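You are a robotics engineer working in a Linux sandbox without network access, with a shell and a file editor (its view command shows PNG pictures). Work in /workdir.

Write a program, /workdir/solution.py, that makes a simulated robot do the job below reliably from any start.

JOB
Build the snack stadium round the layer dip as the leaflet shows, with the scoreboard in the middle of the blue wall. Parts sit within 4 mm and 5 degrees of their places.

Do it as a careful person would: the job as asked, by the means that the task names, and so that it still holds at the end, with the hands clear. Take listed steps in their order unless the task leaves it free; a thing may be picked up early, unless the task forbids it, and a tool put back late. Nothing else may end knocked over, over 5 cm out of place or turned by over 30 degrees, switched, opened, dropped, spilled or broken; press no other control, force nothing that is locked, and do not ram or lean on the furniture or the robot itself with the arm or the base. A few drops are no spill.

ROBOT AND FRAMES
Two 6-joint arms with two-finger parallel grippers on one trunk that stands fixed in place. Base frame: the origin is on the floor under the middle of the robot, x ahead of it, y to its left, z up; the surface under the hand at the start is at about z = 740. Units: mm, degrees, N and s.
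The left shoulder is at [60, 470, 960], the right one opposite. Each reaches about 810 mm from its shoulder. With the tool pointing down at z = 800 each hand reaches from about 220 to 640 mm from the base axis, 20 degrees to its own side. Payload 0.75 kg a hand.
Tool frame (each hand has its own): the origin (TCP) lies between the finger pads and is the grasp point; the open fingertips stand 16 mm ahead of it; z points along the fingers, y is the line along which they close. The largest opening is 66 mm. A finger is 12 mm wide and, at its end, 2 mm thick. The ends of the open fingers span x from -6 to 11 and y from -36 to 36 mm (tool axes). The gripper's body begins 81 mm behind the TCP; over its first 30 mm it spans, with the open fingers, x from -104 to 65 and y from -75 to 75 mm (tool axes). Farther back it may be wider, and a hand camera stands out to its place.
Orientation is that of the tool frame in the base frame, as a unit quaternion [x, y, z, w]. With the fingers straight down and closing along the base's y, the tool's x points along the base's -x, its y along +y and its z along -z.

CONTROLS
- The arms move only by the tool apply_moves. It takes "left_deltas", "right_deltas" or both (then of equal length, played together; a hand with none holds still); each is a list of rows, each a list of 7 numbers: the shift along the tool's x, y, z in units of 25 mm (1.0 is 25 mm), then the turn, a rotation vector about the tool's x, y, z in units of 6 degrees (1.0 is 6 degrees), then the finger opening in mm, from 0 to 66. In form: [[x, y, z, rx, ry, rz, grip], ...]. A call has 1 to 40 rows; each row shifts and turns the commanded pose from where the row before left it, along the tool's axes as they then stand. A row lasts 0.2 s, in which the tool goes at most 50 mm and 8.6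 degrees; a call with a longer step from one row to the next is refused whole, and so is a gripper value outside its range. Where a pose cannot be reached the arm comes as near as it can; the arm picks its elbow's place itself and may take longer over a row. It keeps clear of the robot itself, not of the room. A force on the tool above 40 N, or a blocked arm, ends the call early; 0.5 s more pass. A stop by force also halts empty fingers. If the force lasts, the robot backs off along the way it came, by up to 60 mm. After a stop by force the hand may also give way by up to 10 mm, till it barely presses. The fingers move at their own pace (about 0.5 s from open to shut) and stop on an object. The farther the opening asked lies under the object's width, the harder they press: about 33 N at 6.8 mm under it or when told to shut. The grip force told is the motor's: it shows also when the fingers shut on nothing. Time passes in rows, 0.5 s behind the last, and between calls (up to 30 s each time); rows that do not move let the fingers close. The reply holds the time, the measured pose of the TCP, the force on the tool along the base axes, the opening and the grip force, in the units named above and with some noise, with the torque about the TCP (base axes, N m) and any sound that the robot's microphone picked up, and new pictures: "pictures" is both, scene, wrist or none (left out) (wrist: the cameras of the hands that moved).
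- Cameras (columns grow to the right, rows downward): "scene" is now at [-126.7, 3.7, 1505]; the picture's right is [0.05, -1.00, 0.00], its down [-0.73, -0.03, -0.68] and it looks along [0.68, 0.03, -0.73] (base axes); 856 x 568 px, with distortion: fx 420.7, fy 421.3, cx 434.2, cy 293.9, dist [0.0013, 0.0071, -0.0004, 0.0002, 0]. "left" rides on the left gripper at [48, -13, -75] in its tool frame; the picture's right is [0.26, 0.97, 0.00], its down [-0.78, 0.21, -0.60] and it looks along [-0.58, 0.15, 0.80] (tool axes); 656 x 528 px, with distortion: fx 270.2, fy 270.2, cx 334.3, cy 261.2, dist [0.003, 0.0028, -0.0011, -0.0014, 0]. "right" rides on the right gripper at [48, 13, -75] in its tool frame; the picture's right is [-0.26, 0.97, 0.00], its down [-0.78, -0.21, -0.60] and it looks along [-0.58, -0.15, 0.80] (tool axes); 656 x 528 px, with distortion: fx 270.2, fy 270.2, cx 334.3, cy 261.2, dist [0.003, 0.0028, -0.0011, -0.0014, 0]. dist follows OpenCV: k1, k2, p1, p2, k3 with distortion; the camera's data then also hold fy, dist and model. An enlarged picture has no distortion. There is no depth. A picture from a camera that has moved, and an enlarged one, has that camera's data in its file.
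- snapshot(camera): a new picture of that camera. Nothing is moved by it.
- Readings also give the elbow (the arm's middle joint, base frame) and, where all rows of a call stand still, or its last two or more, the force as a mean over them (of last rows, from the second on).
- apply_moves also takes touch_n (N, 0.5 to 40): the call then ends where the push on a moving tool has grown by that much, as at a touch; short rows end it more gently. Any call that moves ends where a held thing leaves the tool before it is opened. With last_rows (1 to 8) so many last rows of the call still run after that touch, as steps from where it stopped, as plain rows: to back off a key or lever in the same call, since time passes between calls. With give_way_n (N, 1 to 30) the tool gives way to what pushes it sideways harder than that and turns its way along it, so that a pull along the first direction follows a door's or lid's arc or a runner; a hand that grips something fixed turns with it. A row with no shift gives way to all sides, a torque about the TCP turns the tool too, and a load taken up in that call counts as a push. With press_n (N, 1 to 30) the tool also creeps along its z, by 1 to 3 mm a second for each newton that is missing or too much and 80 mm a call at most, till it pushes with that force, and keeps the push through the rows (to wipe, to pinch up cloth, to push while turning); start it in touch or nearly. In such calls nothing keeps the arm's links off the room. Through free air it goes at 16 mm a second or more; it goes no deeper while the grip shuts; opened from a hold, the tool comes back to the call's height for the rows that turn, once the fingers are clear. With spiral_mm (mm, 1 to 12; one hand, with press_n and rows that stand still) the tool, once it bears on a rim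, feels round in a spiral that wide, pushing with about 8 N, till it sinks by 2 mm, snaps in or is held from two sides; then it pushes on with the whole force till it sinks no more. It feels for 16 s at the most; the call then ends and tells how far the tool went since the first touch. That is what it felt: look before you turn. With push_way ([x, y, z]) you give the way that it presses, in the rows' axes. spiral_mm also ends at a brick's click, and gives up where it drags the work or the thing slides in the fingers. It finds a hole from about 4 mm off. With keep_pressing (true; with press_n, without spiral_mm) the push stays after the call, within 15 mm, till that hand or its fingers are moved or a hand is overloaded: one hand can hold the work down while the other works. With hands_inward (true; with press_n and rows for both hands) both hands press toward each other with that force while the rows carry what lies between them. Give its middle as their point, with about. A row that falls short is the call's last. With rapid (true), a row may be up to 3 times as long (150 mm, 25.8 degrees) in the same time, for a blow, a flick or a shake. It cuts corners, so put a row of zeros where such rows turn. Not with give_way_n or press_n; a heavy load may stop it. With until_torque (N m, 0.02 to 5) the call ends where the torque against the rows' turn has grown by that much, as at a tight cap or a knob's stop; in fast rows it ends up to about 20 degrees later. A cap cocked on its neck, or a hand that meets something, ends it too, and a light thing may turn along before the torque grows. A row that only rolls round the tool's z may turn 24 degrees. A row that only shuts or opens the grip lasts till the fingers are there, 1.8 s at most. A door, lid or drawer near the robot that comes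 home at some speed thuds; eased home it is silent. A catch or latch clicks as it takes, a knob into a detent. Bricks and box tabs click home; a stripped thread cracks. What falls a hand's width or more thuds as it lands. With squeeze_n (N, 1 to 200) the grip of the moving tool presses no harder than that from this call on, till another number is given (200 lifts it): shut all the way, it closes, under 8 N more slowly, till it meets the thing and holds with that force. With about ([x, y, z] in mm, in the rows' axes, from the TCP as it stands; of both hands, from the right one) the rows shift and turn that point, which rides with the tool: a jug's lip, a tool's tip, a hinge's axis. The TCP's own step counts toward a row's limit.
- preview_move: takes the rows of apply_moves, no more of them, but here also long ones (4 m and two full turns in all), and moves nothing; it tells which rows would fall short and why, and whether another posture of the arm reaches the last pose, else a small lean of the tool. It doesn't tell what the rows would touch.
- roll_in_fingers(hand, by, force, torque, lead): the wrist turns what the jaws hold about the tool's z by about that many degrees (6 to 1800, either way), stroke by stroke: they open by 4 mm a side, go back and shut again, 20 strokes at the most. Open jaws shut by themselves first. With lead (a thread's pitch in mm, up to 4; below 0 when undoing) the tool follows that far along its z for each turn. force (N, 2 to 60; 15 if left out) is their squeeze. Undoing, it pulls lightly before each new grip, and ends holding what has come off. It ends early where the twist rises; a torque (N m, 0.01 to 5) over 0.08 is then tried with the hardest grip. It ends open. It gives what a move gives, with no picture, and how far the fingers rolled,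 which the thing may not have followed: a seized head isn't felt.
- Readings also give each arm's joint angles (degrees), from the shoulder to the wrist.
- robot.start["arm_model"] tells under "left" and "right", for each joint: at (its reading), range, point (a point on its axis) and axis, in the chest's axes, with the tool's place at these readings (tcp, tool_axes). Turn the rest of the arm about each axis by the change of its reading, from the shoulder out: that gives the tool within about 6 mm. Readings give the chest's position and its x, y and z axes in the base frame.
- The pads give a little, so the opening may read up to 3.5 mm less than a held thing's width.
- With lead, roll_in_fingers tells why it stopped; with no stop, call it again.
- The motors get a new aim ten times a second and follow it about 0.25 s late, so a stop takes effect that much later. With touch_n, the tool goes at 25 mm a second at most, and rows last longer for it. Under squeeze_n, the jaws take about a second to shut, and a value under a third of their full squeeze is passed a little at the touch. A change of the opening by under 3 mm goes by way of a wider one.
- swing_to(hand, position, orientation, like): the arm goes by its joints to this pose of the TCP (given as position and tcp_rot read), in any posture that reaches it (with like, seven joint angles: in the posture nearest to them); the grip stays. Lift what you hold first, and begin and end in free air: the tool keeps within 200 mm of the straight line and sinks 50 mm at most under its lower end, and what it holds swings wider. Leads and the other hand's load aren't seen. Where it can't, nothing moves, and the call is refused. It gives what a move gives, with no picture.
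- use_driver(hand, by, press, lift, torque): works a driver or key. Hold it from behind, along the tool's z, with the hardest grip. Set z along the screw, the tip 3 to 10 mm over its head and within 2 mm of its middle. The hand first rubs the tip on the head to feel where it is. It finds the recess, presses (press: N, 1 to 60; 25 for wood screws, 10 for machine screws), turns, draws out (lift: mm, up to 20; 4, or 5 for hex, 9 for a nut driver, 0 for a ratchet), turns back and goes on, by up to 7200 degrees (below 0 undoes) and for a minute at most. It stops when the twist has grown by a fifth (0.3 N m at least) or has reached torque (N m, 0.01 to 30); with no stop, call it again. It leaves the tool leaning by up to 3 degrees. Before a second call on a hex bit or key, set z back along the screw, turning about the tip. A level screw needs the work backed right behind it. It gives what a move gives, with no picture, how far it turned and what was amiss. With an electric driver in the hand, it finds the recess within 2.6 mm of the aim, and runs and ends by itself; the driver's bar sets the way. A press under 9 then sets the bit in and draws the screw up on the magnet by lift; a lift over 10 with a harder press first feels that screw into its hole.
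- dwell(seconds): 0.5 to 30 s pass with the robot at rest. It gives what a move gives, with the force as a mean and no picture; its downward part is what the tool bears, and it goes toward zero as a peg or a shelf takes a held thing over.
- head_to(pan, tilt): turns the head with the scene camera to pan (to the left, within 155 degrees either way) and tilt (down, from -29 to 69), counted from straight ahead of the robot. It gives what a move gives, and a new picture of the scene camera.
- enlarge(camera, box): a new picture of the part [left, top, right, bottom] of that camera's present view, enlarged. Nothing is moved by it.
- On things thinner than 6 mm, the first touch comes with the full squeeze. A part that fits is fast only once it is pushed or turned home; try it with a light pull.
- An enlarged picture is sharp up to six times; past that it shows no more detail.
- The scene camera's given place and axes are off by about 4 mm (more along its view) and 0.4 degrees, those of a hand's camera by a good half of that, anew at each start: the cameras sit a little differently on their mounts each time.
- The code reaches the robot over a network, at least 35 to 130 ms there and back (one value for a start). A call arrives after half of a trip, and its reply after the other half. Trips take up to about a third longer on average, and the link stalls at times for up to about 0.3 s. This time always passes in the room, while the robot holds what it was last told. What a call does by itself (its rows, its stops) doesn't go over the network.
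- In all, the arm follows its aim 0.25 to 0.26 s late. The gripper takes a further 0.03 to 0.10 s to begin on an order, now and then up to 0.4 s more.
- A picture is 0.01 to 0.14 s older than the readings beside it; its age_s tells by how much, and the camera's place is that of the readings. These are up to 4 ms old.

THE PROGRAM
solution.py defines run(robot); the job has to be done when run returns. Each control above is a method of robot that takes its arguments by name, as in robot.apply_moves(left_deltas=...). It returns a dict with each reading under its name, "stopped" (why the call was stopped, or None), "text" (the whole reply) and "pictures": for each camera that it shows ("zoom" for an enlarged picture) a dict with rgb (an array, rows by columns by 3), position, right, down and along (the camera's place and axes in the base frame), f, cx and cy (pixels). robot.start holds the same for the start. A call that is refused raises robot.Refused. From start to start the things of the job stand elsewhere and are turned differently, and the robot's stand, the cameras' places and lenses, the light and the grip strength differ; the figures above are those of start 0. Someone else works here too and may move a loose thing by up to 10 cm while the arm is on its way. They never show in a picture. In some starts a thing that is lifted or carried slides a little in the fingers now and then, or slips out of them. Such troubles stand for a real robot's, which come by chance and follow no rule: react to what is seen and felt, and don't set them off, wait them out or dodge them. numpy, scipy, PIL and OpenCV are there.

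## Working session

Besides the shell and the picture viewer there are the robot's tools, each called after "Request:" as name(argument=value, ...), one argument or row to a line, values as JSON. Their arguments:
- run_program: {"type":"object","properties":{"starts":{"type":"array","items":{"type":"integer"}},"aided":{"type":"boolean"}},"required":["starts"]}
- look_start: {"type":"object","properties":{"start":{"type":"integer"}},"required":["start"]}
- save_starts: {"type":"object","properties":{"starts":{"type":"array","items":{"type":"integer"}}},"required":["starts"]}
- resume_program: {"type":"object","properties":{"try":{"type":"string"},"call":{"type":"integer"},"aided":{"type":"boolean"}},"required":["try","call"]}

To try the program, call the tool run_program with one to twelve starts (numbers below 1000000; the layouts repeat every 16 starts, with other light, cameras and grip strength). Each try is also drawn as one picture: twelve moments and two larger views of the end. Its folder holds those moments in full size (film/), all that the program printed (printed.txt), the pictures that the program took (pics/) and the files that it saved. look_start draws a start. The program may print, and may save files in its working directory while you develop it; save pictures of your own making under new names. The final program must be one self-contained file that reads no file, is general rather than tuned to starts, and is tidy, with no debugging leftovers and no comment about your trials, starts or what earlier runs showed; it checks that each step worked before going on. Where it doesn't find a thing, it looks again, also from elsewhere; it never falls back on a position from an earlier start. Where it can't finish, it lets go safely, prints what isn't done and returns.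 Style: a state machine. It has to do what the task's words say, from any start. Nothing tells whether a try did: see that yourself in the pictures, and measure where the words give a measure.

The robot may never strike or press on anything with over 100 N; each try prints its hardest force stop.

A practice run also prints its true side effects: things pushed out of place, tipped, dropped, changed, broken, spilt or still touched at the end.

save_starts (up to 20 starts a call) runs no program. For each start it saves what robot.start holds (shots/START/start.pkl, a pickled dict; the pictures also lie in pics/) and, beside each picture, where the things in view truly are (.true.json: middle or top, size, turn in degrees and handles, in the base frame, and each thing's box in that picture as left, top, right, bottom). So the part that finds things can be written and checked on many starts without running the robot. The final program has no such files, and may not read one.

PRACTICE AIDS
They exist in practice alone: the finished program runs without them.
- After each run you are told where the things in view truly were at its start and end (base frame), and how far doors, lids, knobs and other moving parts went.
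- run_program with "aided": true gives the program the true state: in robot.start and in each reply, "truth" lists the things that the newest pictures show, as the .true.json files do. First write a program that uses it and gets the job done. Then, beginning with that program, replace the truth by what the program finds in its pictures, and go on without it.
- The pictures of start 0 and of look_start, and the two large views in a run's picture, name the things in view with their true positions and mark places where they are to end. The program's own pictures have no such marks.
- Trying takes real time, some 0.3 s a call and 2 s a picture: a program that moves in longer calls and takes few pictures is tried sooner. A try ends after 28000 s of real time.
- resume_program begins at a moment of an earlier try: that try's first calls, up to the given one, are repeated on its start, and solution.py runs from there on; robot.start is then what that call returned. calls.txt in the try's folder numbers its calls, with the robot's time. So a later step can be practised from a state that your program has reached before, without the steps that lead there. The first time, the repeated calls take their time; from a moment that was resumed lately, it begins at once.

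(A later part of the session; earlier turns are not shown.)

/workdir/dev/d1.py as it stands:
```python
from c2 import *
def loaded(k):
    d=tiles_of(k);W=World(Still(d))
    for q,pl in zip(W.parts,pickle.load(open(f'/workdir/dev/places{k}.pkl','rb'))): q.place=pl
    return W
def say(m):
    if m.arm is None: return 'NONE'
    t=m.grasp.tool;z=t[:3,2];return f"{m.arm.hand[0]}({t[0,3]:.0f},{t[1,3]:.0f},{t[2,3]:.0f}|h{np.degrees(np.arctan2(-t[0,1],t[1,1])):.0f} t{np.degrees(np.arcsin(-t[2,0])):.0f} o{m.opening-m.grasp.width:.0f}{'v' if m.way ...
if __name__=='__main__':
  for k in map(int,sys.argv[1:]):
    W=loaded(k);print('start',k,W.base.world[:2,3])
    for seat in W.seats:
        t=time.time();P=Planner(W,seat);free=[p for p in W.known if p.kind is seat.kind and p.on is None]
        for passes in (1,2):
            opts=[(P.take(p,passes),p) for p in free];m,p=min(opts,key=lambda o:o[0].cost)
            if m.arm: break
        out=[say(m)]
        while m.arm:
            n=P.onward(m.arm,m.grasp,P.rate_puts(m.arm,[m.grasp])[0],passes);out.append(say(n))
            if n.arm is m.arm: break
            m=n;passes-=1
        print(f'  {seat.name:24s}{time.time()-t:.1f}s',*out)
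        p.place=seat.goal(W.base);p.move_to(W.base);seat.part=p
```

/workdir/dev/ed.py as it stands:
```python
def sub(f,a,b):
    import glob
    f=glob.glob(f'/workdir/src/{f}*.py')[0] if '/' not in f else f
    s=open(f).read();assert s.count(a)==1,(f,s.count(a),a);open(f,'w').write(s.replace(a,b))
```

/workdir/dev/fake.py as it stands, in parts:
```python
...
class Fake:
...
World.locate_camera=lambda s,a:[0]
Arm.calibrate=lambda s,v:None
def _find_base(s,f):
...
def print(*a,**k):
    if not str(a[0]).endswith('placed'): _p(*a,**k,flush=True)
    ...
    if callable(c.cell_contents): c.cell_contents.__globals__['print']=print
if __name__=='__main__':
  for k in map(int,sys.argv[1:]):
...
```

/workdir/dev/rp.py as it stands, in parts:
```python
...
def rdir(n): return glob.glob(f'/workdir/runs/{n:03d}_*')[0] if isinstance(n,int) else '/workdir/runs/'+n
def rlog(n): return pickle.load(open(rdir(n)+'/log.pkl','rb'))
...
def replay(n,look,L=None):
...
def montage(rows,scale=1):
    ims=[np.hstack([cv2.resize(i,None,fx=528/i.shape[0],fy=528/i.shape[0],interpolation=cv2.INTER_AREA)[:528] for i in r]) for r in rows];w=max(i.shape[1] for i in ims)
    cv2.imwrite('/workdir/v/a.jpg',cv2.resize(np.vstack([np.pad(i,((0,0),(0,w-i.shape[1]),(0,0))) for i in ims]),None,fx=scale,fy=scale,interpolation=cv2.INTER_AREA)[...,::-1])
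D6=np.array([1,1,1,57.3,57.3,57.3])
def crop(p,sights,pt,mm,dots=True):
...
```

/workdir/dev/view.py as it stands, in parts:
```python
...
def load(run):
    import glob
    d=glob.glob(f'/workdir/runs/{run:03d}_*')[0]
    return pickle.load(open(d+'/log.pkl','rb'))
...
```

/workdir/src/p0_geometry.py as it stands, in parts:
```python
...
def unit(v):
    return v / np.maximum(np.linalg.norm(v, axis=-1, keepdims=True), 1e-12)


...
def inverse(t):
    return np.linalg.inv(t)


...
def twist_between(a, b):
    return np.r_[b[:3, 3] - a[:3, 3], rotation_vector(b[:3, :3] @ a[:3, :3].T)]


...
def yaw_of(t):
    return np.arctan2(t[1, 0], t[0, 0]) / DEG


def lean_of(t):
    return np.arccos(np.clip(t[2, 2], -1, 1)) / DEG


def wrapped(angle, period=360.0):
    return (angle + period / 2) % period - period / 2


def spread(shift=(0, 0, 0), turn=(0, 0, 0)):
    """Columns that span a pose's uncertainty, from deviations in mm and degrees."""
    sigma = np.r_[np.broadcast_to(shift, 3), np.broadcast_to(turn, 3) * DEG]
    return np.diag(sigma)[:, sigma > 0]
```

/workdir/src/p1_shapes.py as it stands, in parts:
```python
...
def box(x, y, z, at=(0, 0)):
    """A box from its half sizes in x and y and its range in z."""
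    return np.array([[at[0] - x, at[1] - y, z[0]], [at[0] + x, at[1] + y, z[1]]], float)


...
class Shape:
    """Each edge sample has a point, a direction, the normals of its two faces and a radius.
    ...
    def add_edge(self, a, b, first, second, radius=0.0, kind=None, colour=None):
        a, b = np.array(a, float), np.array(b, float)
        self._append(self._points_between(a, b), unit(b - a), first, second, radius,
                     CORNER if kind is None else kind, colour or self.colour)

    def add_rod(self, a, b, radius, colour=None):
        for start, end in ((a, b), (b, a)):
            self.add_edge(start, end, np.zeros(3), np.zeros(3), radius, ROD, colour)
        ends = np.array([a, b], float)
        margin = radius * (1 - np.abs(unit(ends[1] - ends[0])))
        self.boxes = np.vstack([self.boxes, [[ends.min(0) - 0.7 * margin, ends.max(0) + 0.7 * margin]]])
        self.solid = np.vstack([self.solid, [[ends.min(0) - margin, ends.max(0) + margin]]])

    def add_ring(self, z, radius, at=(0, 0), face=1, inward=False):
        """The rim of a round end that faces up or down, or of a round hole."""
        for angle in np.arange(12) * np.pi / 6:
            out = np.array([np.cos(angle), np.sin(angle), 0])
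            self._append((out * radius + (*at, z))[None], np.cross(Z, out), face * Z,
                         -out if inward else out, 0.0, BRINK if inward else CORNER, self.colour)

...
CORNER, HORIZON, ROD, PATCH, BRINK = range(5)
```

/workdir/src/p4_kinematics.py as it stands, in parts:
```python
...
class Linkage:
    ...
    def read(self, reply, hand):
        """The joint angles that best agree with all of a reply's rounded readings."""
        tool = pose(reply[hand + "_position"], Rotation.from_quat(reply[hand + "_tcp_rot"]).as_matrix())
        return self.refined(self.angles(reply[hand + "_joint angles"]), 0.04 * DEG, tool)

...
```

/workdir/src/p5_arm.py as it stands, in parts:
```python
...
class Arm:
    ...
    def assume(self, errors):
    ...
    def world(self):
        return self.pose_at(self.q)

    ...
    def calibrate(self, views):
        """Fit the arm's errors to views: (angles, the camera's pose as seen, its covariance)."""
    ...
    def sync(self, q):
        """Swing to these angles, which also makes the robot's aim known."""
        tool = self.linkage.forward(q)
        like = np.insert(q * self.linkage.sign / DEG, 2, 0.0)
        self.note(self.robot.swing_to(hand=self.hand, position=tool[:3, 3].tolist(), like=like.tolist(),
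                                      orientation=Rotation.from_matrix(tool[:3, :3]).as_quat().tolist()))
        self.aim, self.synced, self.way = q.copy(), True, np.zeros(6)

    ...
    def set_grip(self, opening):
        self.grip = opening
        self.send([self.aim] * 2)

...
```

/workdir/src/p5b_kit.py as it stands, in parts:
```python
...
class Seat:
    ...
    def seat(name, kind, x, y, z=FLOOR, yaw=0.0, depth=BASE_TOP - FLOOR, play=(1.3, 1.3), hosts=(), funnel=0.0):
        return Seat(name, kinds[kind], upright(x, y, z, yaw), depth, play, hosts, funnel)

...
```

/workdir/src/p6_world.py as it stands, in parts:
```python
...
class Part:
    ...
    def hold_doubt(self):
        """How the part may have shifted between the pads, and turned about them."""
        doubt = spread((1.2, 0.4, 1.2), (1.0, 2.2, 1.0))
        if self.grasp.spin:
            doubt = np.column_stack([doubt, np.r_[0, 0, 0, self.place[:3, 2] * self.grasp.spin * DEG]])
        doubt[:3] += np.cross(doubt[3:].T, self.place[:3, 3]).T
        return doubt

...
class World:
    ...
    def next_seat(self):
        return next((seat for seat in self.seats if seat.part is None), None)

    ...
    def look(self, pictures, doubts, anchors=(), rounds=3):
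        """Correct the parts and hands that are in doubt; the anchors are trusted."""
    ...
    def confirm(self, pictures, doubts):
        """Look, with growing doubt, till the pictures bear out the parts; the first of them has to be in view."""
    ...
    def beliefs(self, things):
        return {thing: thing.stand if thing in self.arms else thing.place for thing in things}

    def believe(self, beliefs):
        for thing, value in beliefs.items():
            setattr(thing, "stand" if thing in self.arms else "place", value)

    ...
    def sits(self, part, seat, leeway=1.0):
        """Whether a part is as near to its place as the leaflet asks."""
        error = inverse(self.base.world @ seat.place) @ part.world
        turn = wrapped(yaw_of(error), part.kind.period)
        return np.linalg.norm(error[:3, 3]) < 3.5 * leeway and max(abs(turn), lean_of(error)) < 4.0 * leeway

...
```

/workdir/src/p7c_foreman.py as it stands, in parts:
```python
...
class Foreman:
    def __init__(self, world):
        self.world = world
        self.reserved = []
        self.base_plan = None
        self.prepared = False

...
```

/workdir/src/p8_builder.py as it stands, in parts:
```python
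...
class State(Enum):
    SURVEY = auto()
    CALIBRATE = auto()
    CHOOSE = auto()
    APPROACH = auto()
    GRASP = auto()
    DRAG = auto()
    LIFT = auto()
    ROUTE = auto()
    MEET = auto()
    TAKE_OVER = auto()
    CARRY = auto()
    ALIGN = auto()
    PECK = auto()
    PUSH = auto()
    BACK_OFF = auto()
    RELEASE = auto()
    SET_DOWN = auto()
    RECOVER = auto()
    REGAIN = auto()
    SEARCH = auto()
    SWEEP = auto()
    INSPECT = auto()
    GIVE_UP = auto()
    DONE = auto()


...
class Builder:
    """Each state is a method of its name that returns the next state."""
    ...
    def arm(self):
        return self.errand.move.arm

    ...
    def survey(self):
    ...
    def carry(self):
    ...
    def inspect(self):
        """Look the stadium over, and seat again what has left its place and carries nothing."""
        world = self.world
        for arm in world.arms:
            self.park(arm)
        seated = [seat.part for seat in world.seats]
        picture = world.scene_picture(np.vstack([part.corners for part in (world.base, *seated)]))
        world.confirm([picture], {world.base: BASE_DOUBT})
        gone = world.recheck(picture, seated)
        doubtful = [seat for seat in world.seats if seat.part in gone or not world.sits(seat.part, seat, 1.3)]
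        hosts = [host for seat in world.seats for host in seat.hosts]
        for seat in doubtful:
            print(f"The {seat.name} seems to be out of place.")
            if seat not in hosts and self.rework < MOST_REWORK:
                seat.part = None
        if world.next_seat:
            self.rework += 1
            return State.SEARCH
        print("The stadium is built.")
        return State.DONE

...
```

```bash
cd /workdir/dev; python3 - <<'EOF'
from ed import sub
sub('p8','''        arm.sync(arm.q)
        if not world.find_hold''','''        if not arm.synced:
            arm.sync(arm.q)
        if not world.find_hold''')
EOF
ls ../runs/020_start6 | grep -v '^L'; grep -n -i "pennant" ../runs/020_start6/log.txt | cut -c1-260 | head -40; python3 -c "
import json,glob
for k in (6,7):
  f=sorted(glob.glob(f'/workdir/shots/{k}/pics/*scene.true.json'))[0]
  j=json.load(open(f))
  for t in (j if isinstance(j,list) else j.get('things',j)):
    if 'enn' in str(t): print(t)
"
```

```text
calls.txt
film
film.png
log.pkl
log.txt
pics
printed.txt
solution.py
541:ERRAND pennant[601. 287.]->left pennant cpu1 l(0,0,55|h-0 t20 o16z)0.2
544:    L117 x3 0.4s pennant 0.86x168/0.69x168 [-0.5 -0.3  0.3  0.2 -0.4  1.4] | l[ 0.9  1.  -0.5]w20.8c[-0. -0. -0.] 
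547:    L118 x3 0.4s pennant 0.85x165/0.66x168 [-0.1  0.1 -0.   0.1 -0.1  0.5] | l[-0.2  0.7  0.4]w20.8c[-0.  0. -0.] 
552:    L119 x1 0.1s pennant 0.97x50/0.85x91 [ 0.4  0.4 -0.3 -0.2  0.9  0.1] | l[0.1 0.2 0. ]w3.6c[ 0.  0. -0.] 
557:    L120 x1 0.4s pennant 0.91x53/0.79x91 [ 1.8 -0.8  0.2  0.1  0.1 -1.8] | base 0.93x260/0.99x50 [-0.3  0.   0.   0.   0.  -0. ] | corner po 0.93x260/0.88x256 [ 0.  -0.3 -0.  -0.4  0.3 -0.3] | l[0.2 0.3 0.2]w3.6c[ 0. -0.  0.] ERR[-2.8 -1.1 81.4 -0.6  0.1  
559:    L121 x1 0.3s pennant 0.96x49/0.85x86/0.97x49 [-1.1  0.4 -2.6  1.2 -0.1  5.2] | base 0.95x260/0.98x95/0.94x88 [ 0.2  0.2  0.   0.   0.  -0.1] | corner po 0.93x260/0.88x257/0.94x260 [-0.1 -0.2 -0.2  0.   0.  -0.3] | l[0.1 0.3 0.5]w3.6c[-0.   0.   0.1]c[-
562:    L122 x1 0.3s pennant 0.92x57/0.84x88/0.95x58 [-0.  -0.1 -0.2  0.6 -0.3  0.9] | base 0.93x260/0.99x96/0.82x82 [-0.4 -0.1  0.   0.   0.  -0. ] | corner po 0.95x260/0.87x258/0.92x260 [-0.   0.   0.  -0.  -0.   0.1] | l[-0.3 -0.1 -0.3]w3.6c[-0.  -0.  -0.1]
565:    L123 x1 0.3s pennant 0.91x39/0.84x77/0.92x40 [ 1.3 -0.2  2.  -1.3  1.  -4.4] | base 0.96x240/0.99x140/0.87x52 [ 0.1 -0.   0.   0.   0.   0. ] | corner po 0.94x260/0.86x243/0.92x239 [-0.2 -0.1 -0.1  0.3 -0.2  0.1] | l[-0.2 -0.2 -0.1]w3.6c[ 0. -0.  0.]c[
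568:    L124 x1 0.5s pennant 0.88x19/0.82x58/0.93x19 [ 0.4  0.1  0.7 -0.6 -0.1 -1.5] | base 0.97x177/0.98x149/0.97x30 [ 0.  -0.1  0.   0.   0.   0.1] | corner po 0.95x253/0.85x239/0.93x200 [ 0.3  0.1  0.1 -0.4  0.4 -0.3] | l[0.1 0.1 0.1]w3.6c[-0.   0.   0.1]c[
571:    L125 x1 0.3s pennant 0.91x162/0.81x156 [-0.6  0.4 -1.5  0.5  0.9 -0. ] | base 0.90x260/0.99x147 [ 0. -0.  0.  0.  0.  0.] | corner po 0.93x260/0.87x249 [-0.3  0.  -0.   0.  -0.2  0.4] | l[ 0.   0.2 -0.3]w20.6c[-0. -0. -0.] ERR[-0.   0.4 -1.5  0.5  0.9 
572:>>> left pennant: placed
574:ERRAND pennant[550. 288.]->right pennant cpu2 l(0,0,86|h-0 t-0 o6v)18.4
577:    L126 x1 0.1s pennant 0.81x122/0.85x168 [-0.4  0.6  0.3 -0.1 -0.5  0.3] | l[1.3 1.  0.2]w10.5c[ 0.  0. -0.] 
580:    L127 x1 0.2s pennant 0.86x125/0.84x149 [-0.3 -0.1 -0.3  0.1 -0.7  2.4] | l[-1.   0.3  0.8]w10.5c[-0.  0. -0.] 
588:    L128 x1 0.1s pennant 0.81x79/0.88x136 [-0.1  0.7  0.3 -0.2  0.3 -1.1] | l[-0.6  0.7 -0.3]w3.6c[-0.  0. -0.] 
593:    L129 x1 0.1s pennant 0.97x92/0.87x141 [ 5.3 -0.6  2.9  0.2  2.1  4. ] | l[-1.3 -2.2 -1.2]w3.6c[ 0. -0.  0.] 
596:    L130 x1 0.2s pennant 0.95x99/0.97x86/0.89x126 [-0.   0.  -0.3  0.   0.2 -0.5] | l[0.5 0.  0. ]w3.6c[-0.  0. -0.] | r[-0.8 -0.7 -0.5]w21.0c[0.  0.  0.1] 
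599:    L131 x1 0.2s pennant 0.89x89/0.97x92/0.90x115 [-0.1  0.2  0.2 -0.1 -0.   0.6] | l[-0.  -0.1  0.1]w3.6c[-0.  0. -0.] | r[-0.1 -0.5 -0.1]w21.0c[0.  0.  0.1] 
604:    L132 x1 0.1s pennant 0.95x52/0.83x145 [-0.5  0.5  0.6 -0.1 -0.2  0.2] | r[-0.  -0.3 -0. ]w1.3c[0.  0.1 0.1] 
609:    L133 x1 0.3s pennant 0.96x50/0.82x156 [-1.  -0.1 -0.  -6.1  0.2 -1.3] | base 0.00x0/0.99x6 [0.2 0.1 0.  0.  0.  0. ] | corner po 0.00x0/0.88x250 [ 0.5  0.1 -0.  -0.1 -0.3 -0.6] | r[ 0.5 -0.4 -0. ]w1.3c[0. 0. 0.] ERR[  0.8  -2.4 123.8  -0.8  -0.2   6.2]
614:    L134 x1 0.2s pennant 0.97x50/0.83x157 [-0.8 -0.   0.2 -0.7 -0.   0. ] | base 0.00x0/0.99x5 [-0.3  0.2  0.   0.   0.  -0. ] | corner po 0.00x0/0.88x249 [ 0.2 -0.1 -0.   0.  -0.1 -0.1] | r[-0.1 -0.5 -0.5]w1.3c[0. 0. 0.] ERR[  0.5   1.8 118.1   0.5   0.1 
616:    L135 x1 0.2s pennant 0.95x48/0.82x154/0.95x48 [ 0.2 -0.  -0.1  0.2  0.1 -0.1] | base 0.00x0/0.98x66/0.00x0 [-0.  -0.2  0.   0.   0.   0. ] | corner po 0.82x32/0.89x253/0.83x32 [-0.   0.4 -0.2  0.2 -0.1  0.1] | r[-0.5 -0.2  0.8]w1.3c[ 0. -0.  0.]c[ 0. -
622:    L136 x1 0.2s pennant 0.97x48/0.82x153/0.96x48 [-0.1  0.  -0.2  0.3  0.1  0.1] | base 0.94x6/0.98x71/0.91x7 [ 0.4  0.   0.   0.   0.  -0. ] | corner po 0.77x67/0.90x253/0.78x67 [-0.   0.2  0.1  0.3  0.   0.1] | r[0.2 0.3 0. ]w1.3c[-0.1 -0.   0. ]c[ 0. -
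626:    L137 x1 0.3s pennant 0.95x50/0.83x153/0.97x49 [ 0.1  0.  -0.1  0.2  0.1  0.1] | base 0.91x15/0.98x101/0.83x17 [ 0. -0.  0.  0.  0.  0.] | corner po 0.77x73/0.88x254/0.74x73 [-0.1 -0.  -0.  -0.1  0.1  0.3] | r[ 0.   0.  -0.1]w1.3c[-0.1 -0.   0.1]c[ 0. -
635:    L138 x1 0.2s pennant 0.95x48/0.83x153/0.96x48 [-0.   0.  -0.1  0.2  0.1  0.1] | base 0.00x0/0.98x71/0.00x0 [-0.4 -0.1  0.   0.   0.   0. ] | corner po 0.74x60/0.89x253/0.76x60 [ 0.2  0.4 -0.1  0.2 -0.2 -0.3] | r[-0.2  0.1 -0.1]w1.3c[ 0. -0.  0.]c[ 0. -
644:    L139 x1 0.3s pennant 0.97x33/0.84x137/0.96x33 [ 0.9  0.1 -0.   0.3  0.   0.4] | base 0.00x0/0.99x121/0.00x0 [0.4 0.  0.  0.  0.  0. ] | corner po 0.96x102/0.90x235/0.96x97 [-0.  -0.1  0.   0.5 -0.   0.3] | r[ 0.7 -0.1 -0.3]w1.3c[0.  0.  0.1]c[ 0.  0. -
647:    L140 x1 0.3s pennant 0.95x14/0.80x121/0.94x14 [ 0.3  0.1  0.2  0.2 -0.1  0.2] | base 0.00x0/0.99x162/0.00x0 [-0.3  0.   0.   0.   0.  -0. ] | corner po 0.95x147/0.89x212/0.93x95 [ 0.1  0.2 -0.  -0.3 -0.1 -0.3] | r[-0.5 -0.1  0. ]w1.3c[ 0. -0.  0.]c[ 0.
650:    L141 x1 0.2s pennant 0.93x117/0.82x136 [ 0.4 -0.4 -2.2  0.3 -2.2 -3.6] | base 0.00x0/0.99x162 [-0.  0.  0.  0.  0. -0.] | corner po 0.00x0/0.89x247 [ 0.  -0.1 -0.  -0.1  0.1 -0.8] | r[0.  0.4 0.4]w21.2c[0. 0. 0.] ERR[-0.2  0.5 -2.2 -0.3  2.2 -3.6] 
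651:>>> right pennant: placed
{'name': 'orange pennant', 'centre': [551.0, 262.0, 792.0], 'size': [48.0, 5.0, 95.0], 'yaw': -92.0, 'tilt': 1, 'foot_top_z': [744.0, 840.0], 'box': [334, 310, 352, 330]}
{'name': 'orange pennant', 'centre': [554.0, 211.0, 792.0], 'size': [48.0, 5.0, 95.0], 'yaw': -82.0, 'tilt': 1, 'foot_top_z': [744.0, 840.0], 'box': [364, 177, 386, 201]}
```

```bash
cd /workdir/dev; export OMP_NUM_THREADS=1; cat > t.py <<'EOF'
from rp import *
rows=[]
L=rlog('020_start6')
r=[]
for n,k in ((125,0),(125,1),(141,0),(130,1),(130,2),(141,1)):
    B,P,D=replay('020_start6',n,L);W=B.world;p=next(iter(D));W.confirm(P,D)
    r.append(crop(P[k],W.sights,carry(p.world,(20,0,78)),36,dots=False))
montage([r[:3],r[3:]],0.9)
EOF
python3 t.py
```

```text
(no output)
```

View /workdir/v/a.jpg

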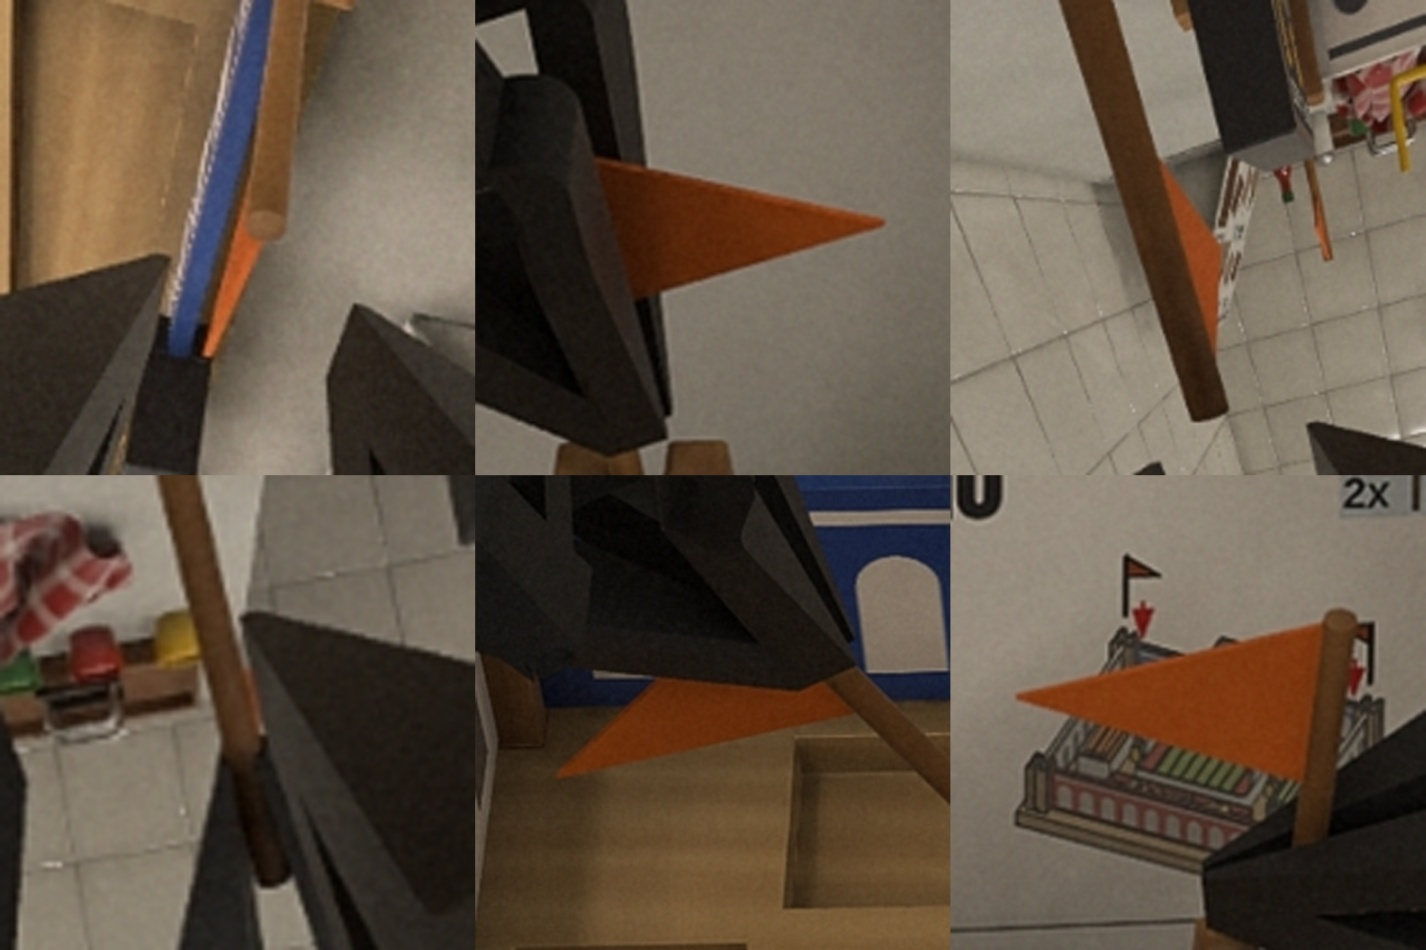

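```bash
cd /workdir/dev; export OMP_NUM_THREADS=1; cat > t.py <<'EOF'
from rp import *
np.set_printoptions(precision=2,suppress=True,linewidth=200)
def ps(lo=68,hi=93,tz=80.5,tx=45.5,th=1.0,r=2.5,top=95):
    shape = Shape("walnut", step=1.5)
    shape.add_rod((0, 0, 0), (0, 0, top), r)
    shape.add_ring(top, r)
    shape.add_ring(0, r, face=-1)
    for z, way in ((lo, -1), (hi, 1)):
        root, tip = np.array([3, 0, z]), np.array([tx, 0, tz])
        for s in (-1, 1):
            shape.add_edge(root + s * Y*th, tip + s * Y*th, s * Y, way * unit(np.cross(tip - root, Y)), kind=HORIZON, colour="orange")
    shape.solid = np.array([box(2.5, 2.5, (0, 95))]+ [box(7, 1, (68 + 4 * k, 93 - 4 * k), (9.5 + 14 * k, 0)) for k in range(3)])
    return shape
cases=[]
import re
for run in('020_start6','020_start7','020_start2'):
    L=rlog(run);txt=open(rdir(run)+'/log.txt').read()
    ns=[int(n) for n in re.findall(r'L(\d+) x\d \S+ pennant',txt)]
    st={l['n']:l['state'] for l in L['looks']}
    for n in ns:
        if st[n] in('APPROACH','GRASP','RELEASE','MEET','LIFT','TAKE_OVER'):
            B,P,D=replay(run,n,L);W=B.world
            try: W.confirm(P,D)
            except Setback: continue
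            cases.append((run,n,st[n],B,P,D))
print(len(cases))
def score(v,show=False):
    sh=ps(**v);tot=0;out=[]
    for run,n,st,B,P,D in cases:
        W=B.world;p=next(iter(D));p.shape=sh;keep=W.beliefs(D)
        W.look(P,{**{t:d*.5 for t,d in D.items()},p:spread((1,1,1.5),(.7,.7,4)) if p.on not in W.arms else p.hold_doubt()},rounds=3)
        s=[s for s in W.sights if s.shape is sh and s.count];t=sum(x.agreement*x.count for x in s)/sum(x.count for x in s);tot+=t
        out.append(f"{run[-1]}.{n}{st[0]} {t:.2f}"+(f" y{wrapped(yaw_of(p.place),180):.1f} z{p.place[2,3]:.1f}" if st=='RELEASE' else ''))
        W.believe(keep)
    if show: print(v,round(tot/len(cases),3),out)
    return tot/len(cases)
v=dict(lo=68,hi=93,tz=80.5,tx=45.5,th=1.0,r=2.5,top=95);score(v,1)
v.update(lo=65,tz=79);score(v,1)
for rep in range(2):
  for k,steps in dict(lo=(-1,-.5,.5,1),hi=(-.5,.5,1),tz=(-1,-.5,.5,1),tx=(-1,1),th=(-.4,-.2,.2),r=(-.1,.1),top=(-.5,.5)).items():
    r={d:score(dict(v,**{k:v[k]+d})) for d in(0,*steps)};print(k,v[k],{d:round(float(x),3) for d,x in sorted(r.items())});v[k]+=max(r,key=r.get)
score(v,1)
EOF
time python3 t.py
```

```text
28
{'lo': 68, 'hi': 93, 'tz': 80.5, 'tx': 45.5, 'th': 1.0, 'r': 2.5, 'top': 95} 0.811 ['6.117A 0.76', '6.118G 0.76', '6.119L 0.89', '6.125R 0.73 y0.2 z67.4', '6.126A 0.82', '6.127G 0.84', '6.128L 0.86', '6.129M 0.88', '6.130A 0.92', '6.131G 0.90', '6.132T 0.73', '6.141R 0.76 y-3.9 z65.4', '7.51A 0.74', '7.52G 0.73', '7.53L 0.76', '7.59R 0.82 y-2.9 z67.1', '7.60A 0.81', '7.61G 0.84', '7.62L 0.68', '7.63M 0.89', '7.64A 0.89', '7.65G 0.87', '7.66T 0.62', '7.72R 0.87 y-3.6 z65.6', '2.50A 0.86', '2.51G 0.86', '2.52L 0.81', '2.59R 0.82 y1.2 z67.8']
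{'lo': 65, 'hi': 93, 'tz': 79, 'tx': 45.5, 'th': 1.0, 'r': 2.5, 'top': 95} 0.866 ['6.117A 0.84', '6.118G 0.84', '6.119L 0.97', '6.125R 0.75 y0.4 z68.4', '6.126A 0.89', '6.127G 0.89', '6.128L 0.90', '6.129M 0.94', '6.130A 0.95', '6.131G 0.93', '6.132T 0.78', '6.141R 0.83 y-4.0 z67.3', '7.51A 0.80', '7.52G 0.80', '7.53L 0.83', '7.59R 0.89 y-2.0 z67.5', '7.60A 0.88', '7.61G 0.91', '7.62L 0.70', '7.63M 0.91', '7.64A 0.93', '7.65G 0.88', '7.66T 0.68', '7.72R 0.94 y-3.7 z67.2', '2.50A 0.91', '2.51G 0.89', '2.52L 0.86', '2.59R 0.91 y5.0 z67.4']
lo 65 {-1: 0.864, -0.5: 0.868, 0: 0.866, 0.5: 0.861, 1: 0.851}
hi 93 {-0.5: 0.867, 0: 0.868, 0.5: 0.867, 1: 0.861}
tz 79 {-1: 0.869, -0.5: 0.869, 0: 0.868, 0.5: 0.865, 1: 0.86}
tx 45.5 {-1: 0.867, 0: 0.869, 1: 0.86}
th 1.0 {-0.4: 0.856, -0.2: 0.868, 0: 0.869, 0.2: 0.86}
r 2.5 {-0.1: 0.875, 0: 0.869, 0.1: 0.849}
top 95 {-0.5: 0.875, 0: 0.875, 0.5: 0.873}
lo 64.5 {-1: 0.873, -0.5: 0.876, 0: 0.875, 0.5: 0.87, 1: 0.863}
hi 93 {-0.5: 0.877, 0: 0.876, 0.5: 0.869, 1: 0.861}
tz 78 {-1: 0.874, -0.5: 0.877, 0: 0.877, 0.5: 0.875, 1: 0.872}
tx 45.5 {-1: 0.875, 0: 0.877, 1: 0.87}
th 1.0 {-0.4: 0.867, -0.2: 0.877, 0: 0.877, 0.2: 0.869}
r 2.4 {-0.1: 0.872, 0: 0.877, 0.1: 0.872}
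top 94.5 {-0.5: 0.877, 0: 0.877, 0.5: 0.874}
{'lo': 64.0, 'hi': 92.5, 'tz': 77.5, 'tx': 45.5, 'th': 0.8, 'r': 2.4, 'top': 94.5} 0.877 ['6.117A 0.87', '6.118G 0.85', '6.119L 0.98', '6.125R 0.76 y0.5 z69.4', '6.126A 0.90', '6.127G 0.91', '6.128L 0.92', '6.129M 0.94', '6.130A 0.96', '6.131G 0.95', '6.132T 0.76', '6.141R 0.82 y-3.8 z68.5', '7.51A 0.82', '7.52G 0.82', '7.53L 0.84', '7.59R 0.88 y-1.5 z68.4', '7.60A 0.90', '7.61G 0.92', '7.62L 0.72', '7.63M 0.92', '7.64A 0.95', '7.65G 0.92', '7.66T 0.68', '7.72R 0.93 y-3.5 z68.2', '2.50A 0.92', '2.51G 0.92', '2.52L 0.88', '2.59R 0.93 y5.5 z68.2']
real	5m12.215s
user	5m3.093s
sys	0m1.681s
```

```bash
cd /workdir/dev; export OMP_NUM_THREADS=1; python3 - <<'EOF'
from ed import sub
sub('p2','''    shape.add_rod((0, 0, 0), (0, 0, 95), 2.5)
    shape.add_ring(95, 2.5)
    shape.add_ring(0, 2.5, face=-1)
    for z, way in ((68.0, -1), (93.0, 1)):
        root, tip = np.array([3, 0, z]), np.array([45.5, 0, 80.5 + way * 0.5])
        for s in (-1, 1):
            shape.add_edge(root + s * Y, tip + s * Y,''','''    shape.add_rod((0, 0, 0), (0, 0, 95), 2.43)
    shape.add_ring(95, 2.43)
    shape.add_ring(0, 2.43, face=-1)
    for z, way in ((64.6, -1), (93.0, 1)):
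        root, tip = np.array([3, 0, z]), np.array([45.5, 0, 78.5])
        for s in (-1, 1):
            shape.add_edge(root + 0.9 * s * Y, tip + 0.9 * s * Y,''')
sub('p2','(68 + 4 * k, 93 - 4 * k)','(64.5 + 4.5 * k, 93 - 4.5 * k)')
sub('p2','''((16, 0, 80.5), "orange")
    return shape

''','''((16, 0, 78.5), "orange")
    return shape
''')
EOF
cat > t.py <<'EOF'
from rp import *
import re
np.set_printoptions(precision=1,suppress=True,linewidth=200)
for run in('020_start6','020_start7','020_start2'):
    L=rlog(run);txt=open(rdir(run)+'/log.txt').read()
    ns=[int(n) for n in re.findall(r'L(\d+) x\d \S+ pennant',txt)]
    st={l['n']:l['state'] for l in L['looks']}
    for n in ns:
        if st[n] in('CARRY','ALIGN','PECK','PUSH','RELEASE'):
            B,P,D=replay(run,n,L);W=B.world
            try: W.confirm(P,D)
            except Setback: continue
            p=next(iter(D));e=inverse(W.base.world)@p.world
            print(run[-1],n,st[n][:3],f'{wrapped(yaw_of(e),180):.1f}',[f'{s.agreement:.2f}x{s.count}' for s in W.sights if s.shape is p.shape],end=' | ')
            if st[n]=='RELEASE': print()
EOF
time python3 t.py
```

```text
6 120 CAR 0.4 ['0.96x49', '0.98x89'] | 6 121 CAR -1.8 ['0.93x49', '0.98x88', '0.94x49'] | 6 122 ALI 3.1 ['0.91x57', '0.97x90', '0.94x57'] | 6 123 PEC 4.0 ['0.91x43', '0.97x80', '0.92x43'] | 6 124 PUS 0.6 ['0.87x19', '0.99x57', '0.92x19'] | 6 125 REL 0.3 ['0.90x168', '0.60x151'] | 
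6 133 CAR 2.0 ['0.95x50', '0.94x158'] | 6 134 CAR -3.9 ['0.97x50', '0.96x158'] | 6 135 CAR -4.2 ['0.95x48', '0.94x157', '0.95x48'] | 6 136 ALI -4.0 ['0.96x50', '0.94x155', '0.96x50'] | 6 137 ALI -3.9 ['0.96x50', '0.94x155', '0.98x50'] | 6 138 ALI -5.5 ['0.95x48', '0.93x155', '0.96x48'] | 6 140 PUS -4.2 ['0.89x14', '0.94x122', '0.95x15'] | 6 141 REL -3.8 ['0.94x119', '0.74x135'] | 
7 54 CAR -1.6 ['0.95x45', '0.98x82'] | 7 55 CAR -2.2 ['0.92x39', '0.98x82', '0.92x40'] | 7 56 ALI 3.5 ['0.83x45', '0.98x85', '0.87x45'] | 7 57 PEC 4.3 ['0.85x33', '0.97x75', '0.90x34'] | 7 58 PUS -0.6 ['0.89x12', '0.98x53', '0.93x13'] | 7 59 REL -1.7 ['0.84x161', '0.96x168'] | 
7 67 CAR -4.3 ['0.97x43', '0.92x157'] | 7 68 CAR -4.4 ['0.95x43', '0.90x157', '0.92x43'] | 7 69 ALI -3.6 ['0.95x43', '0.90x157', '0.95x43'] | 7 70 PEC -3.4 ['0.96x33', '0.87x155', '0.95x33'] | 7 71 PUS -3.6 ['0.97x8', '0.91x123', '0.87x8'] | 7 72 REL -3.5 ['0.94x119', '0.93x135'] | 
2 53 CAR -1.7 ['0.93x60', '0.96x117'] | 2 54 CAR 4.2 ['0.94x60', '0.95x117'] | 2 55 CAR 4.7 ['0.94x58', '0.95x117', '0.95x58'] | 2 56 ALI 4.4 ['0.94x58', '0.94x114', '0.96x58'] | 2 57 PEC 4.7 ['0.94x44', '0.92x115', '0.89x44'] | 2 58 PUS 4.6 ['0.90x27', '0.97x82', '0.94x27'] | 2 59 REL 5.1 ['0.89x133', '0.95x167'] | 
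real	2m24.675s
user	2m23.472s
sys	0m0.468s
```

```bash
cd /workdir/dev; export OMP_NUM_THREADS=1; cat > t.py <<'EOF'
from rp import *
np.set_printoptions(precision=1,suppress=True,linewidth=200)
L=rlog('020_start6')
r=[]
for n,k,z,mm in ((123,2,10,22),(123,1,50,60),(125,1,50,60),(121,2,10,22),(121,1,50,60),(123,0,50,50)):
    B,P,D=replay('020_start6',n,L);W=B.world;p=next(iter(D));W.confirm(P,D)
    print(n,twist_between(p.anchor,p.place)*D6 if p.on in W.arms else '',twist_between(W.base.world@W.seats[-2].place,p.world)*D6)
    r.append(crop(P[k],[s for s in W.sights if s.shape is p.shape],carry(p.world,(10*(z>20),0,z)),mm))
montage([r[:3],r[3:]],0.9)
EOF
python3 t.py
```

```text
123 [-0.   0.4 -0.  -0.   0.   0. ] [-1.1  0.6 23.2 -0.7 -0.1  4. ]
123 [-0.   0.4 -0.  -0.   0.   0. ] [-1.1  0.6 23.2 -0.7 -0.1  4. ]
125  [ 0.8 -0.4  0.8 -0.3 -0.8  0.3]
121 [ 1.1  0.1 -2.6 -0.2  0.8  0.1] [ 1.  -1.4 41.  -0.2 -1.3 -1.8]
121 [ 1.1  0.1 -2.6 -0.2  0.8  0.1] [ 1.  -1.4 41.  -0.2 -1.3 -1.8]
123 [-0.   0.4 -0.  -0.   0.   0. ] [-1.1  0.6 23.2 -0.7 -0.1  4. ]
```

View /workdir/v/a.jpg

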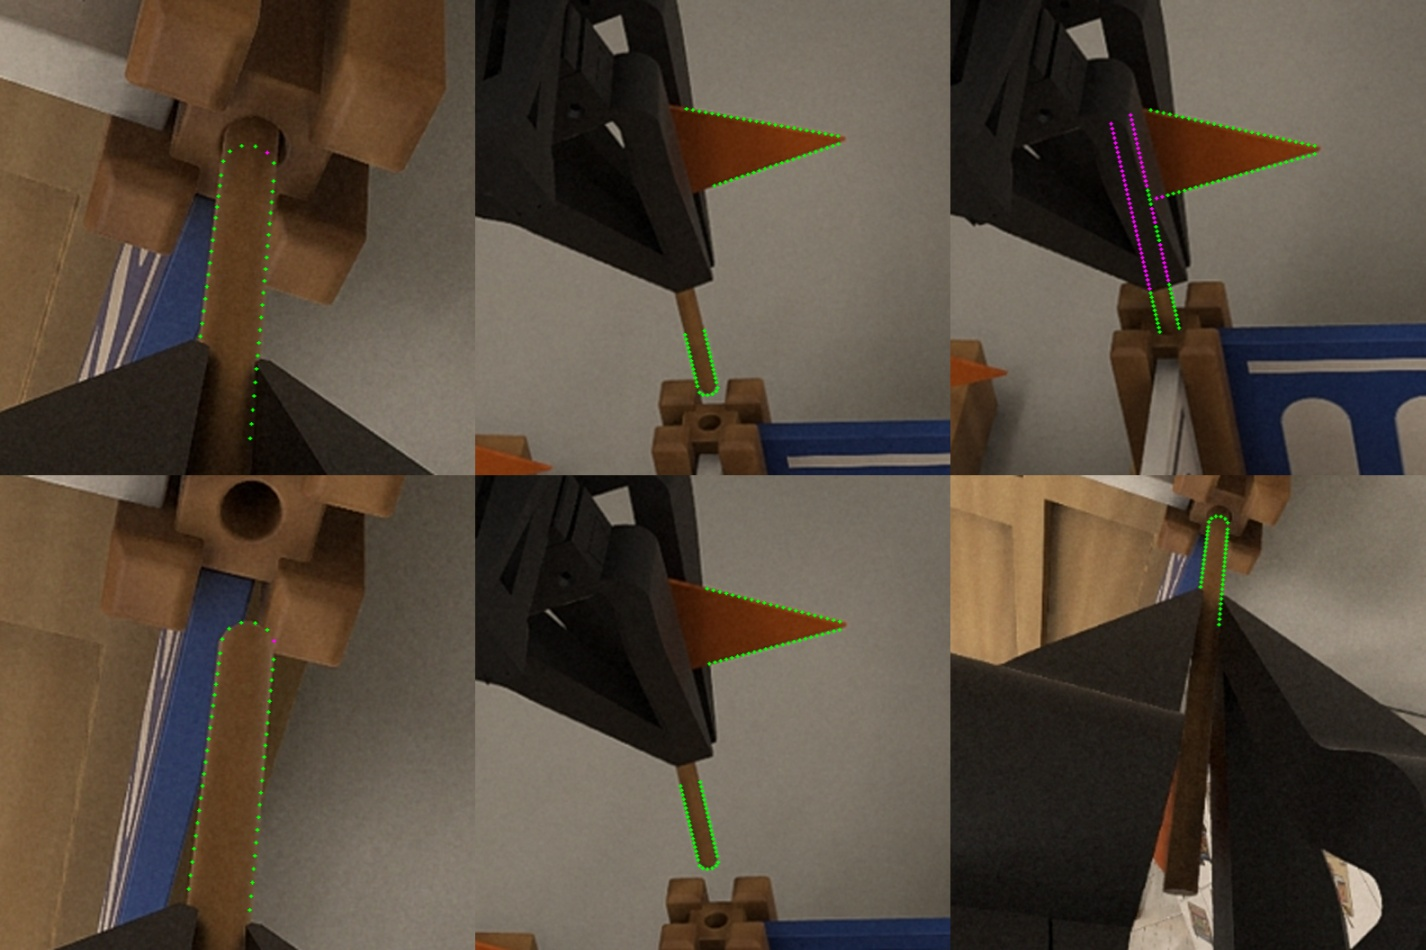

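```bash
cd /workdir/dev; export OMP_NUM_THREADS=1; python3 - <<'EOF'
from ed import sub
sub('p6','max(abs(turn), lean_of(error)) < 4.0 * leeway','max(abs(turn), lean_of(error)) < 3.6 * leeway')
sub('p8','world.sits(seat.part, seat, 1.3)','world.sits(seat.part, seat, 1.35)')
sub('/workdir/dev/fake.py',"Arm.calibrate=lambda s,v:None","Arm.calibrate=lambda s,v:s.assume(s.errors+1e-9)\nWorld.find_hold=lambda s,p:True\nWorld.take_stock=lambda s,f:None")
EOF
(timeout 560 python3 fake.py 11 > o1 2>&1 &  timeout 560 python3 fake.py 1 > o2 2>&1; wait); cut -c1-220 o1 | grep -v '^$'; cut -c1-220 o2 | grep -v '^$' | tail -32
```

```text
start 11
    72 base[483. -55.]->drag[-39.  -9.  -4.] [20s] l(60,-125,31|h180 t-40 o16v)0.7  
    98 corner post[688.  57.]->aside [4s] l(-5,3,76|h-30 t65 o16v)9.2 pinch [5s] l(-5,0,76|h-0 t65 o16v)2.0 (array([280.,  75.]), 180) 
   134 dip dish[ 328. -375.]->dip dish [4s] r(72,0,57|h-90 t-0 o16v)0.6  [0s] r(72,0,57|h-90 t-0 o16v)0.3  
   175 blue tray[ 541. -376.]->blue tray [4s] r(-15,0,39|h-0 t10 o16z)5.4  [0s] r(-15,0,39|h-0 t10 o4z)4.5  
   207 red tray[ 449. -356.]->red tray [6s] r(0,0,39|h-0 t10 o16z)4.7  [0s] r(0,0,39|h-0 t10 o4v)4.0  
   234 white tray[ 623. -332.]->white tray [18s] r(-30,0,39|h180 t-20 o16z)15.3  [0s] l(30,0,39|h180 t40 o16z)13.6  [0s] l(30,0,39|h180 t40 o16v)1.8  
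   292 black tray[ 628. -465.]->black tray [4s] r(0,0,39|h-0 t-0 o10v)3.0  [0s] r(0,0,39|h-0 t-0 o10v)1.2  
   328 goal post[378. 181.]->left goal post [3s] l(0,25,82|h-90 t20 o16z)3.4  [0s] l(0,25,82|h-90 t20 o16v)2.5     !! near ALIGN left dip dish hand 25.0 cargo -0.9
   !! near ALIGN left dip dish hand 25.0 cargo 0.8
   364 goal post[473. 181.]->right goal post [5s] l(0,25,82|h90 t-50 o16v)14.9  [0s] r(0,-25,82|h90 t20 o16z)13.4  [0s] r(0,-25,82|h90 t20 o16v)2.5  
   432 corner post[280.  75.]->far left corner post [4s] l(0,0,74|h-0 t30 o16v)2.6  [0s] l(0,0,74|h-0 t30 o16z)2.0  
   477 corner post[626. 249.]->aside [9s] l(0,0,74|h-0 t20 o16z)0.5  [5s] l(0,0,74|h-0 t20 o16v)0.2 (array([280., 125.]), 0) 
   504 corner post[280. 125.]->far right corner post [9s] r(0,0,46|h90 t20 o16z)0.2  [0s] r(0,0,46|h90 t20 o16v)0.0  
   542 corner post[424. 479.]->near left corner post [8s] l(0,0,46|h180 t20 o16z)0.1  [0s] l(0,0,46|h180 t20 o16v)0.0  
   580 corner post[345. 289.]->near right corner post [3s] l(0,0,74|h90 t60 o16z)6.6  [0s] l(0,0,74|h90 t60 o16v)4.8  
   622 blue wall[505. 377.]->blue wall [3s] l(-20,0,50|h180 t-20 o10z)14.4  [0s] r(40,0,58|h180 t40 o16z)13.2  [0s] r(40,0,58|h180 t40 o16v)1.6  
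   679 red wall[510. 412.]->red wall [7s] l(0,0,58|h180 t10 o16z)1.2  [0s] l(0,0,58|h180 t10 o16v)0.1  
   716 white wall[500. 341.]->left white wall [4s] l(0,0,58|h180 t10 o16v)1.2  [0s] l(0,0,58|h180 t10 o16v)0.0  
   748 white wall[495. 306.]->right white wall [16s] l(-40,0,50|h180 t-20 o16v)13.1  [0s] r(40,0,58|h180 t30 o16z)12.6  [0s] r(40,0,58|h180 t30 o16v)1.2  
   804 scoreboard[545. 242.]->aside [14s] l(0,0,47|h-0 t-5 o16v)0.5  [5s] l(0,0,47|h-0 t-5 o16v)3.9 (array([295., 175.]), 60) 
   836 scoreboard[295. 175.]->scoreboard [5s] r(-14,0,47|h-0 t30 o10z)3.2  [0s] r(-14,0,47|h-0 t30 o16z)0.4  
   873 pennant[539. 178.]->left pennant [1s] l(0,0,55|h-0 t50 o16z)1.3  [0s] l(0,0,55|h-0 t50 o16z)0.8  CHOOSE: no pennant can be brought to its place
CHOOSE: no pennant can be brought to its place
CHOOSE: no pennant can be brought to its place
CHOOSE: no pennant can be brought to its place
CHOOSE: no pennant can be brought to its place
CHOOSE: no pennant can be brought to its place
CHOOSE: no pennant can be brought to its place
CHOOSE: no pennant can be brought to its place
CHOOSE: no pennant can be brought to its place
CHOOSE: no pennant can be brought to its place
CHOOSE: no pennant can be brought to its place
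CHOOSE: no pennant can be brought to its place
Not done: right pennant
== 11 sim 914 calls 451 pics 477 cpu 324
start 1
    72 base[482.  48.]->drag[-39.   9.   4.] [22s] r(-60,-125,31|h-0 t-40 o16v)0.7  
    98 scoreboard[668. 336.]->aside [3s] l(29,0,51|h10 t-25 o16z)3.8 pinch [3s] l(29,-0,51|h-0 t-25 o16v)1.0 (array([310., 650.]), -30) 
   130 corner post[736. 183.]->aside [4s] l(-1,5,76|h-80 t65 o16v)4.8 pinch [5s] l(0,5,76|h-90 t65 o16v)0.2 (array([430., 650.]), -135) 
   166 dip dish[ 339. -278.]->dip dish [6s] r(72,0,57|h90 t10 o16v)1.9  [0s] r(72,0,57|h90 t10 o16z)1.0  
   213 blue tray[ 534. -277.]->blue tray [13s] r(-15,0,33|h180 t-30 o16v)18.9  [0s] l(45,0,43|h180 t30 o16z)18.3  [0s] l(45,0,43|h180 t30 o4v)4.4     !! near RELEASE left dip dish hand -0.0 cargo 9.0
   281 red tray[ 449. -261.]->red tray [6s] r(0,0,39|h-0 t10 o16z)4.8  [0s] r(0,0,39|h-0 t10 o4z)4.1  
   315 white tray[ 615. -230.]->white tray [6s] r(-15,0,33|h180 t-30 o16z)14.7  [1s] l(30,0,39|h180 t40 o16z)13.6  [0s] l(30,0,39|h180 t40 o16v)1.8  
   389 black tray[ 614. -354.]->black tray [3s] r(0,0,39|h-0 t-0 o16v)1.9  [0s] r(0,0,39|h-0 t-0 o10v)1.2  
   427 goal post[384. 284.]->left goal post [3s] l(0,25,82|h-90 t20 o16z)3.6  [0s] l(0,25,82|h-90 t20 o16v)2.5  
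   459 goal post[479. 285.]->right goal post [1s] l(0,-25,82|h90 t30 o16z)5.0  [0s] l(0,-25,82|h90 t30 o16z)3.3     !! near ALIGN left black tray hand 25.0 cargo -3.5
   !! near ALIGN left black tray hand 25.0 cargo -0.7
   490 corner post[643. 433.]->far left corner post [6s] l(0,0,60|h-0 t10 o16z)2.8  [0s] l(0,0,60|h-0 t10 o10v)2.5  CARRY: the way down is not clear for the left arm
[0s] l(0,0,60|h-0 t10 o10v)8.5  CARRY: the way down is not clear for the left arm
[0s] l(0,0,60|h-0 t10 o10v)14.5  CARRY: the way down is not clear for the left arm
[0s] l(0,0,60|h-0 t10 o10v)20.5  CARRY: the way down is not clear for the left arm
[1s] l(0,0,60|h-0 t10 o10v)26.5  CARRY: the way down is not clear for the left arm
[1s] l(0,0,60|h-0 t10 o10v)32.5  CARRY: the way down is not clear for the left arm
[1s] l(0,0,60|h-0 t10 o10v)38.5  CARRY: the way down is not clear for the left arm
ROUTE: the corner post keeps shifting in the fingers
[1s] l(0,0,60|h-0 t10 o10v)44.5  CARRY: the way down is not clear for the left arm
[1s] l(0,0,60|h-0 t10 o10v)50.5  CARRY: the way down is not clear for the left arm
[1s] l(0,0,60|h-0 t10 o10v)56.5  CARRY: the way down is not clear for the left arm
[1s] l(0,0,60|h-0 t10 o10v)62.5  CARRY: the way down is not clear for the left arm
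Not done: far left corner post, far right corner post, near left corner post, near right corner post, blue wall, red wall, left white wall, right white wall, scoreboard, left pennant, right pennant
== 1 sim 562 calls 291 pics 255 cpu 114
```

```bash
cd /workdir/dev; export OMP_NUM_THREADS=1; cat > t.py <<'EOF'
from fake import *
import dill as _d
EOF
python3 -c "import dill" 2>&1; cat > fk.py <<'EOF'
"""fake with snapshots: fk.py start  -> saves state at each CHOOSE; load(k,i) restores"""
from fake import *
import copy
def snap(B):
    W=B.world;T=W.parts+W.arms;ix=lambda t:None if t is None else T.index(t)
    return dict(parts=[(p.place,ix(p.on),p.rise,p.shifts) for p in W.parts],seats=[ix(s.part) for s in W.seats],q=[a.q.copy() for a in W.arms],grip=[a.grip for a in W.arms],prepared=B.foreman.prepared)
def fload(k,name):
    R=Fake(k);R.k=k;R.B=B=Builder(R);W=B.world;T=W.parts+W.arms;B.survey()
    S=[s for n,s in pickle.load(open(f'/workdir/dev/fk{k}.pkl','rb')) if n==name][0]
    for p,(pl,on,rise,sh) in zip(W.parts,S['parts']): p.place,p.on,p.rise,p.shifts=pl,None if on is None else T[on],rise,sh
    for s,i in zip(W.seats,S['seats']): s.part=None if i is None else T[i]
    for a,q,g in zip(W.arms,S['q'],S['grip']): a.calibrate(0);a.sync(q);a.set_grip(g)
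    B.foreman.prepared=S['prepared'];return B
if __name__=='__main__':
  old=Builder.choose;SN=[]
  def choose(s):
    SN.append((s.world.next_seat and s.world.next_seat.name,snap(s)));pickle.dump(SN,open(f'/workdir/dev/fk{s.robot.k}.pkl','wb'))
    return old(s) if s.setbacks<2 else State.DONE
  Builder.choose=choose
  rec=Builder.recover
  Builder.recover=lambda s:rec(s) if s.setbacks<2 else State.DONE
  for k in map(int,sys.argv[1:]):
    SN.clear();R=Fake(k);R.k=k;R.B=B=Builder(R);t=time.time();print('start',k,end='')
    try: B.run()
    except Exception: traceback.print_exc()
    print(f'\n== {k} seats {sum(s.part is not None for s in B.world.seats)} sim {R.t:.0f} calls {R.calls} pics {R.pics} cpu {time.time()-t:.0f}')
EOF
(timeout 560 python3 fk.py 11 > o1 2>&1 &  timeout 560 python3 fk.py 1 2 > o2 2>&1; wait); grep == o1 o2; tail -5 o2 | cut -c1-200
```

```text
Traceback (most recent call last):
  File "<string>", line 1, in <module>
    import dill
ModuleNotFoundError: No module named 'dill'
o1:== 11 seats 17 sim 914 calls 391 pics 417 cpu 217
o2:== 1 seats 7 sim 511 calls 204 pics 195 cpu 105
o2:== 2 seats 18 sim 1030 calls 440 pics 469 cpu 200
   881 scoreboard[385. 575.]->scoreboard [15s] l(28,0,36|h-0 t-20 o16v)12.2  [1s] r(-14,0,36|h-0 t45 o16z)11.5  [0s] r(-14,0,36|h-0 t45 o16z)0.9  
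   934 pennant[506. 198.]->left pennant [1s] l(0,0,55|h-0 t50 o16z)1.1  [0s] l(0,0,55|h-0 t50 o16z)0.6  
   966 pennant[557. 198.]->right pennant [6s] l(0,0,86|h-0 t-0 o16v)15.9  [0s] r(0,0,46|h-0 t80 o16z)15.5  [0s] r(0,0,46|h-0 t80 o16v)2.8  The stadium is built.

== 2 seats 18 sim 1030 calls 440 pics 469 cpu 200
```

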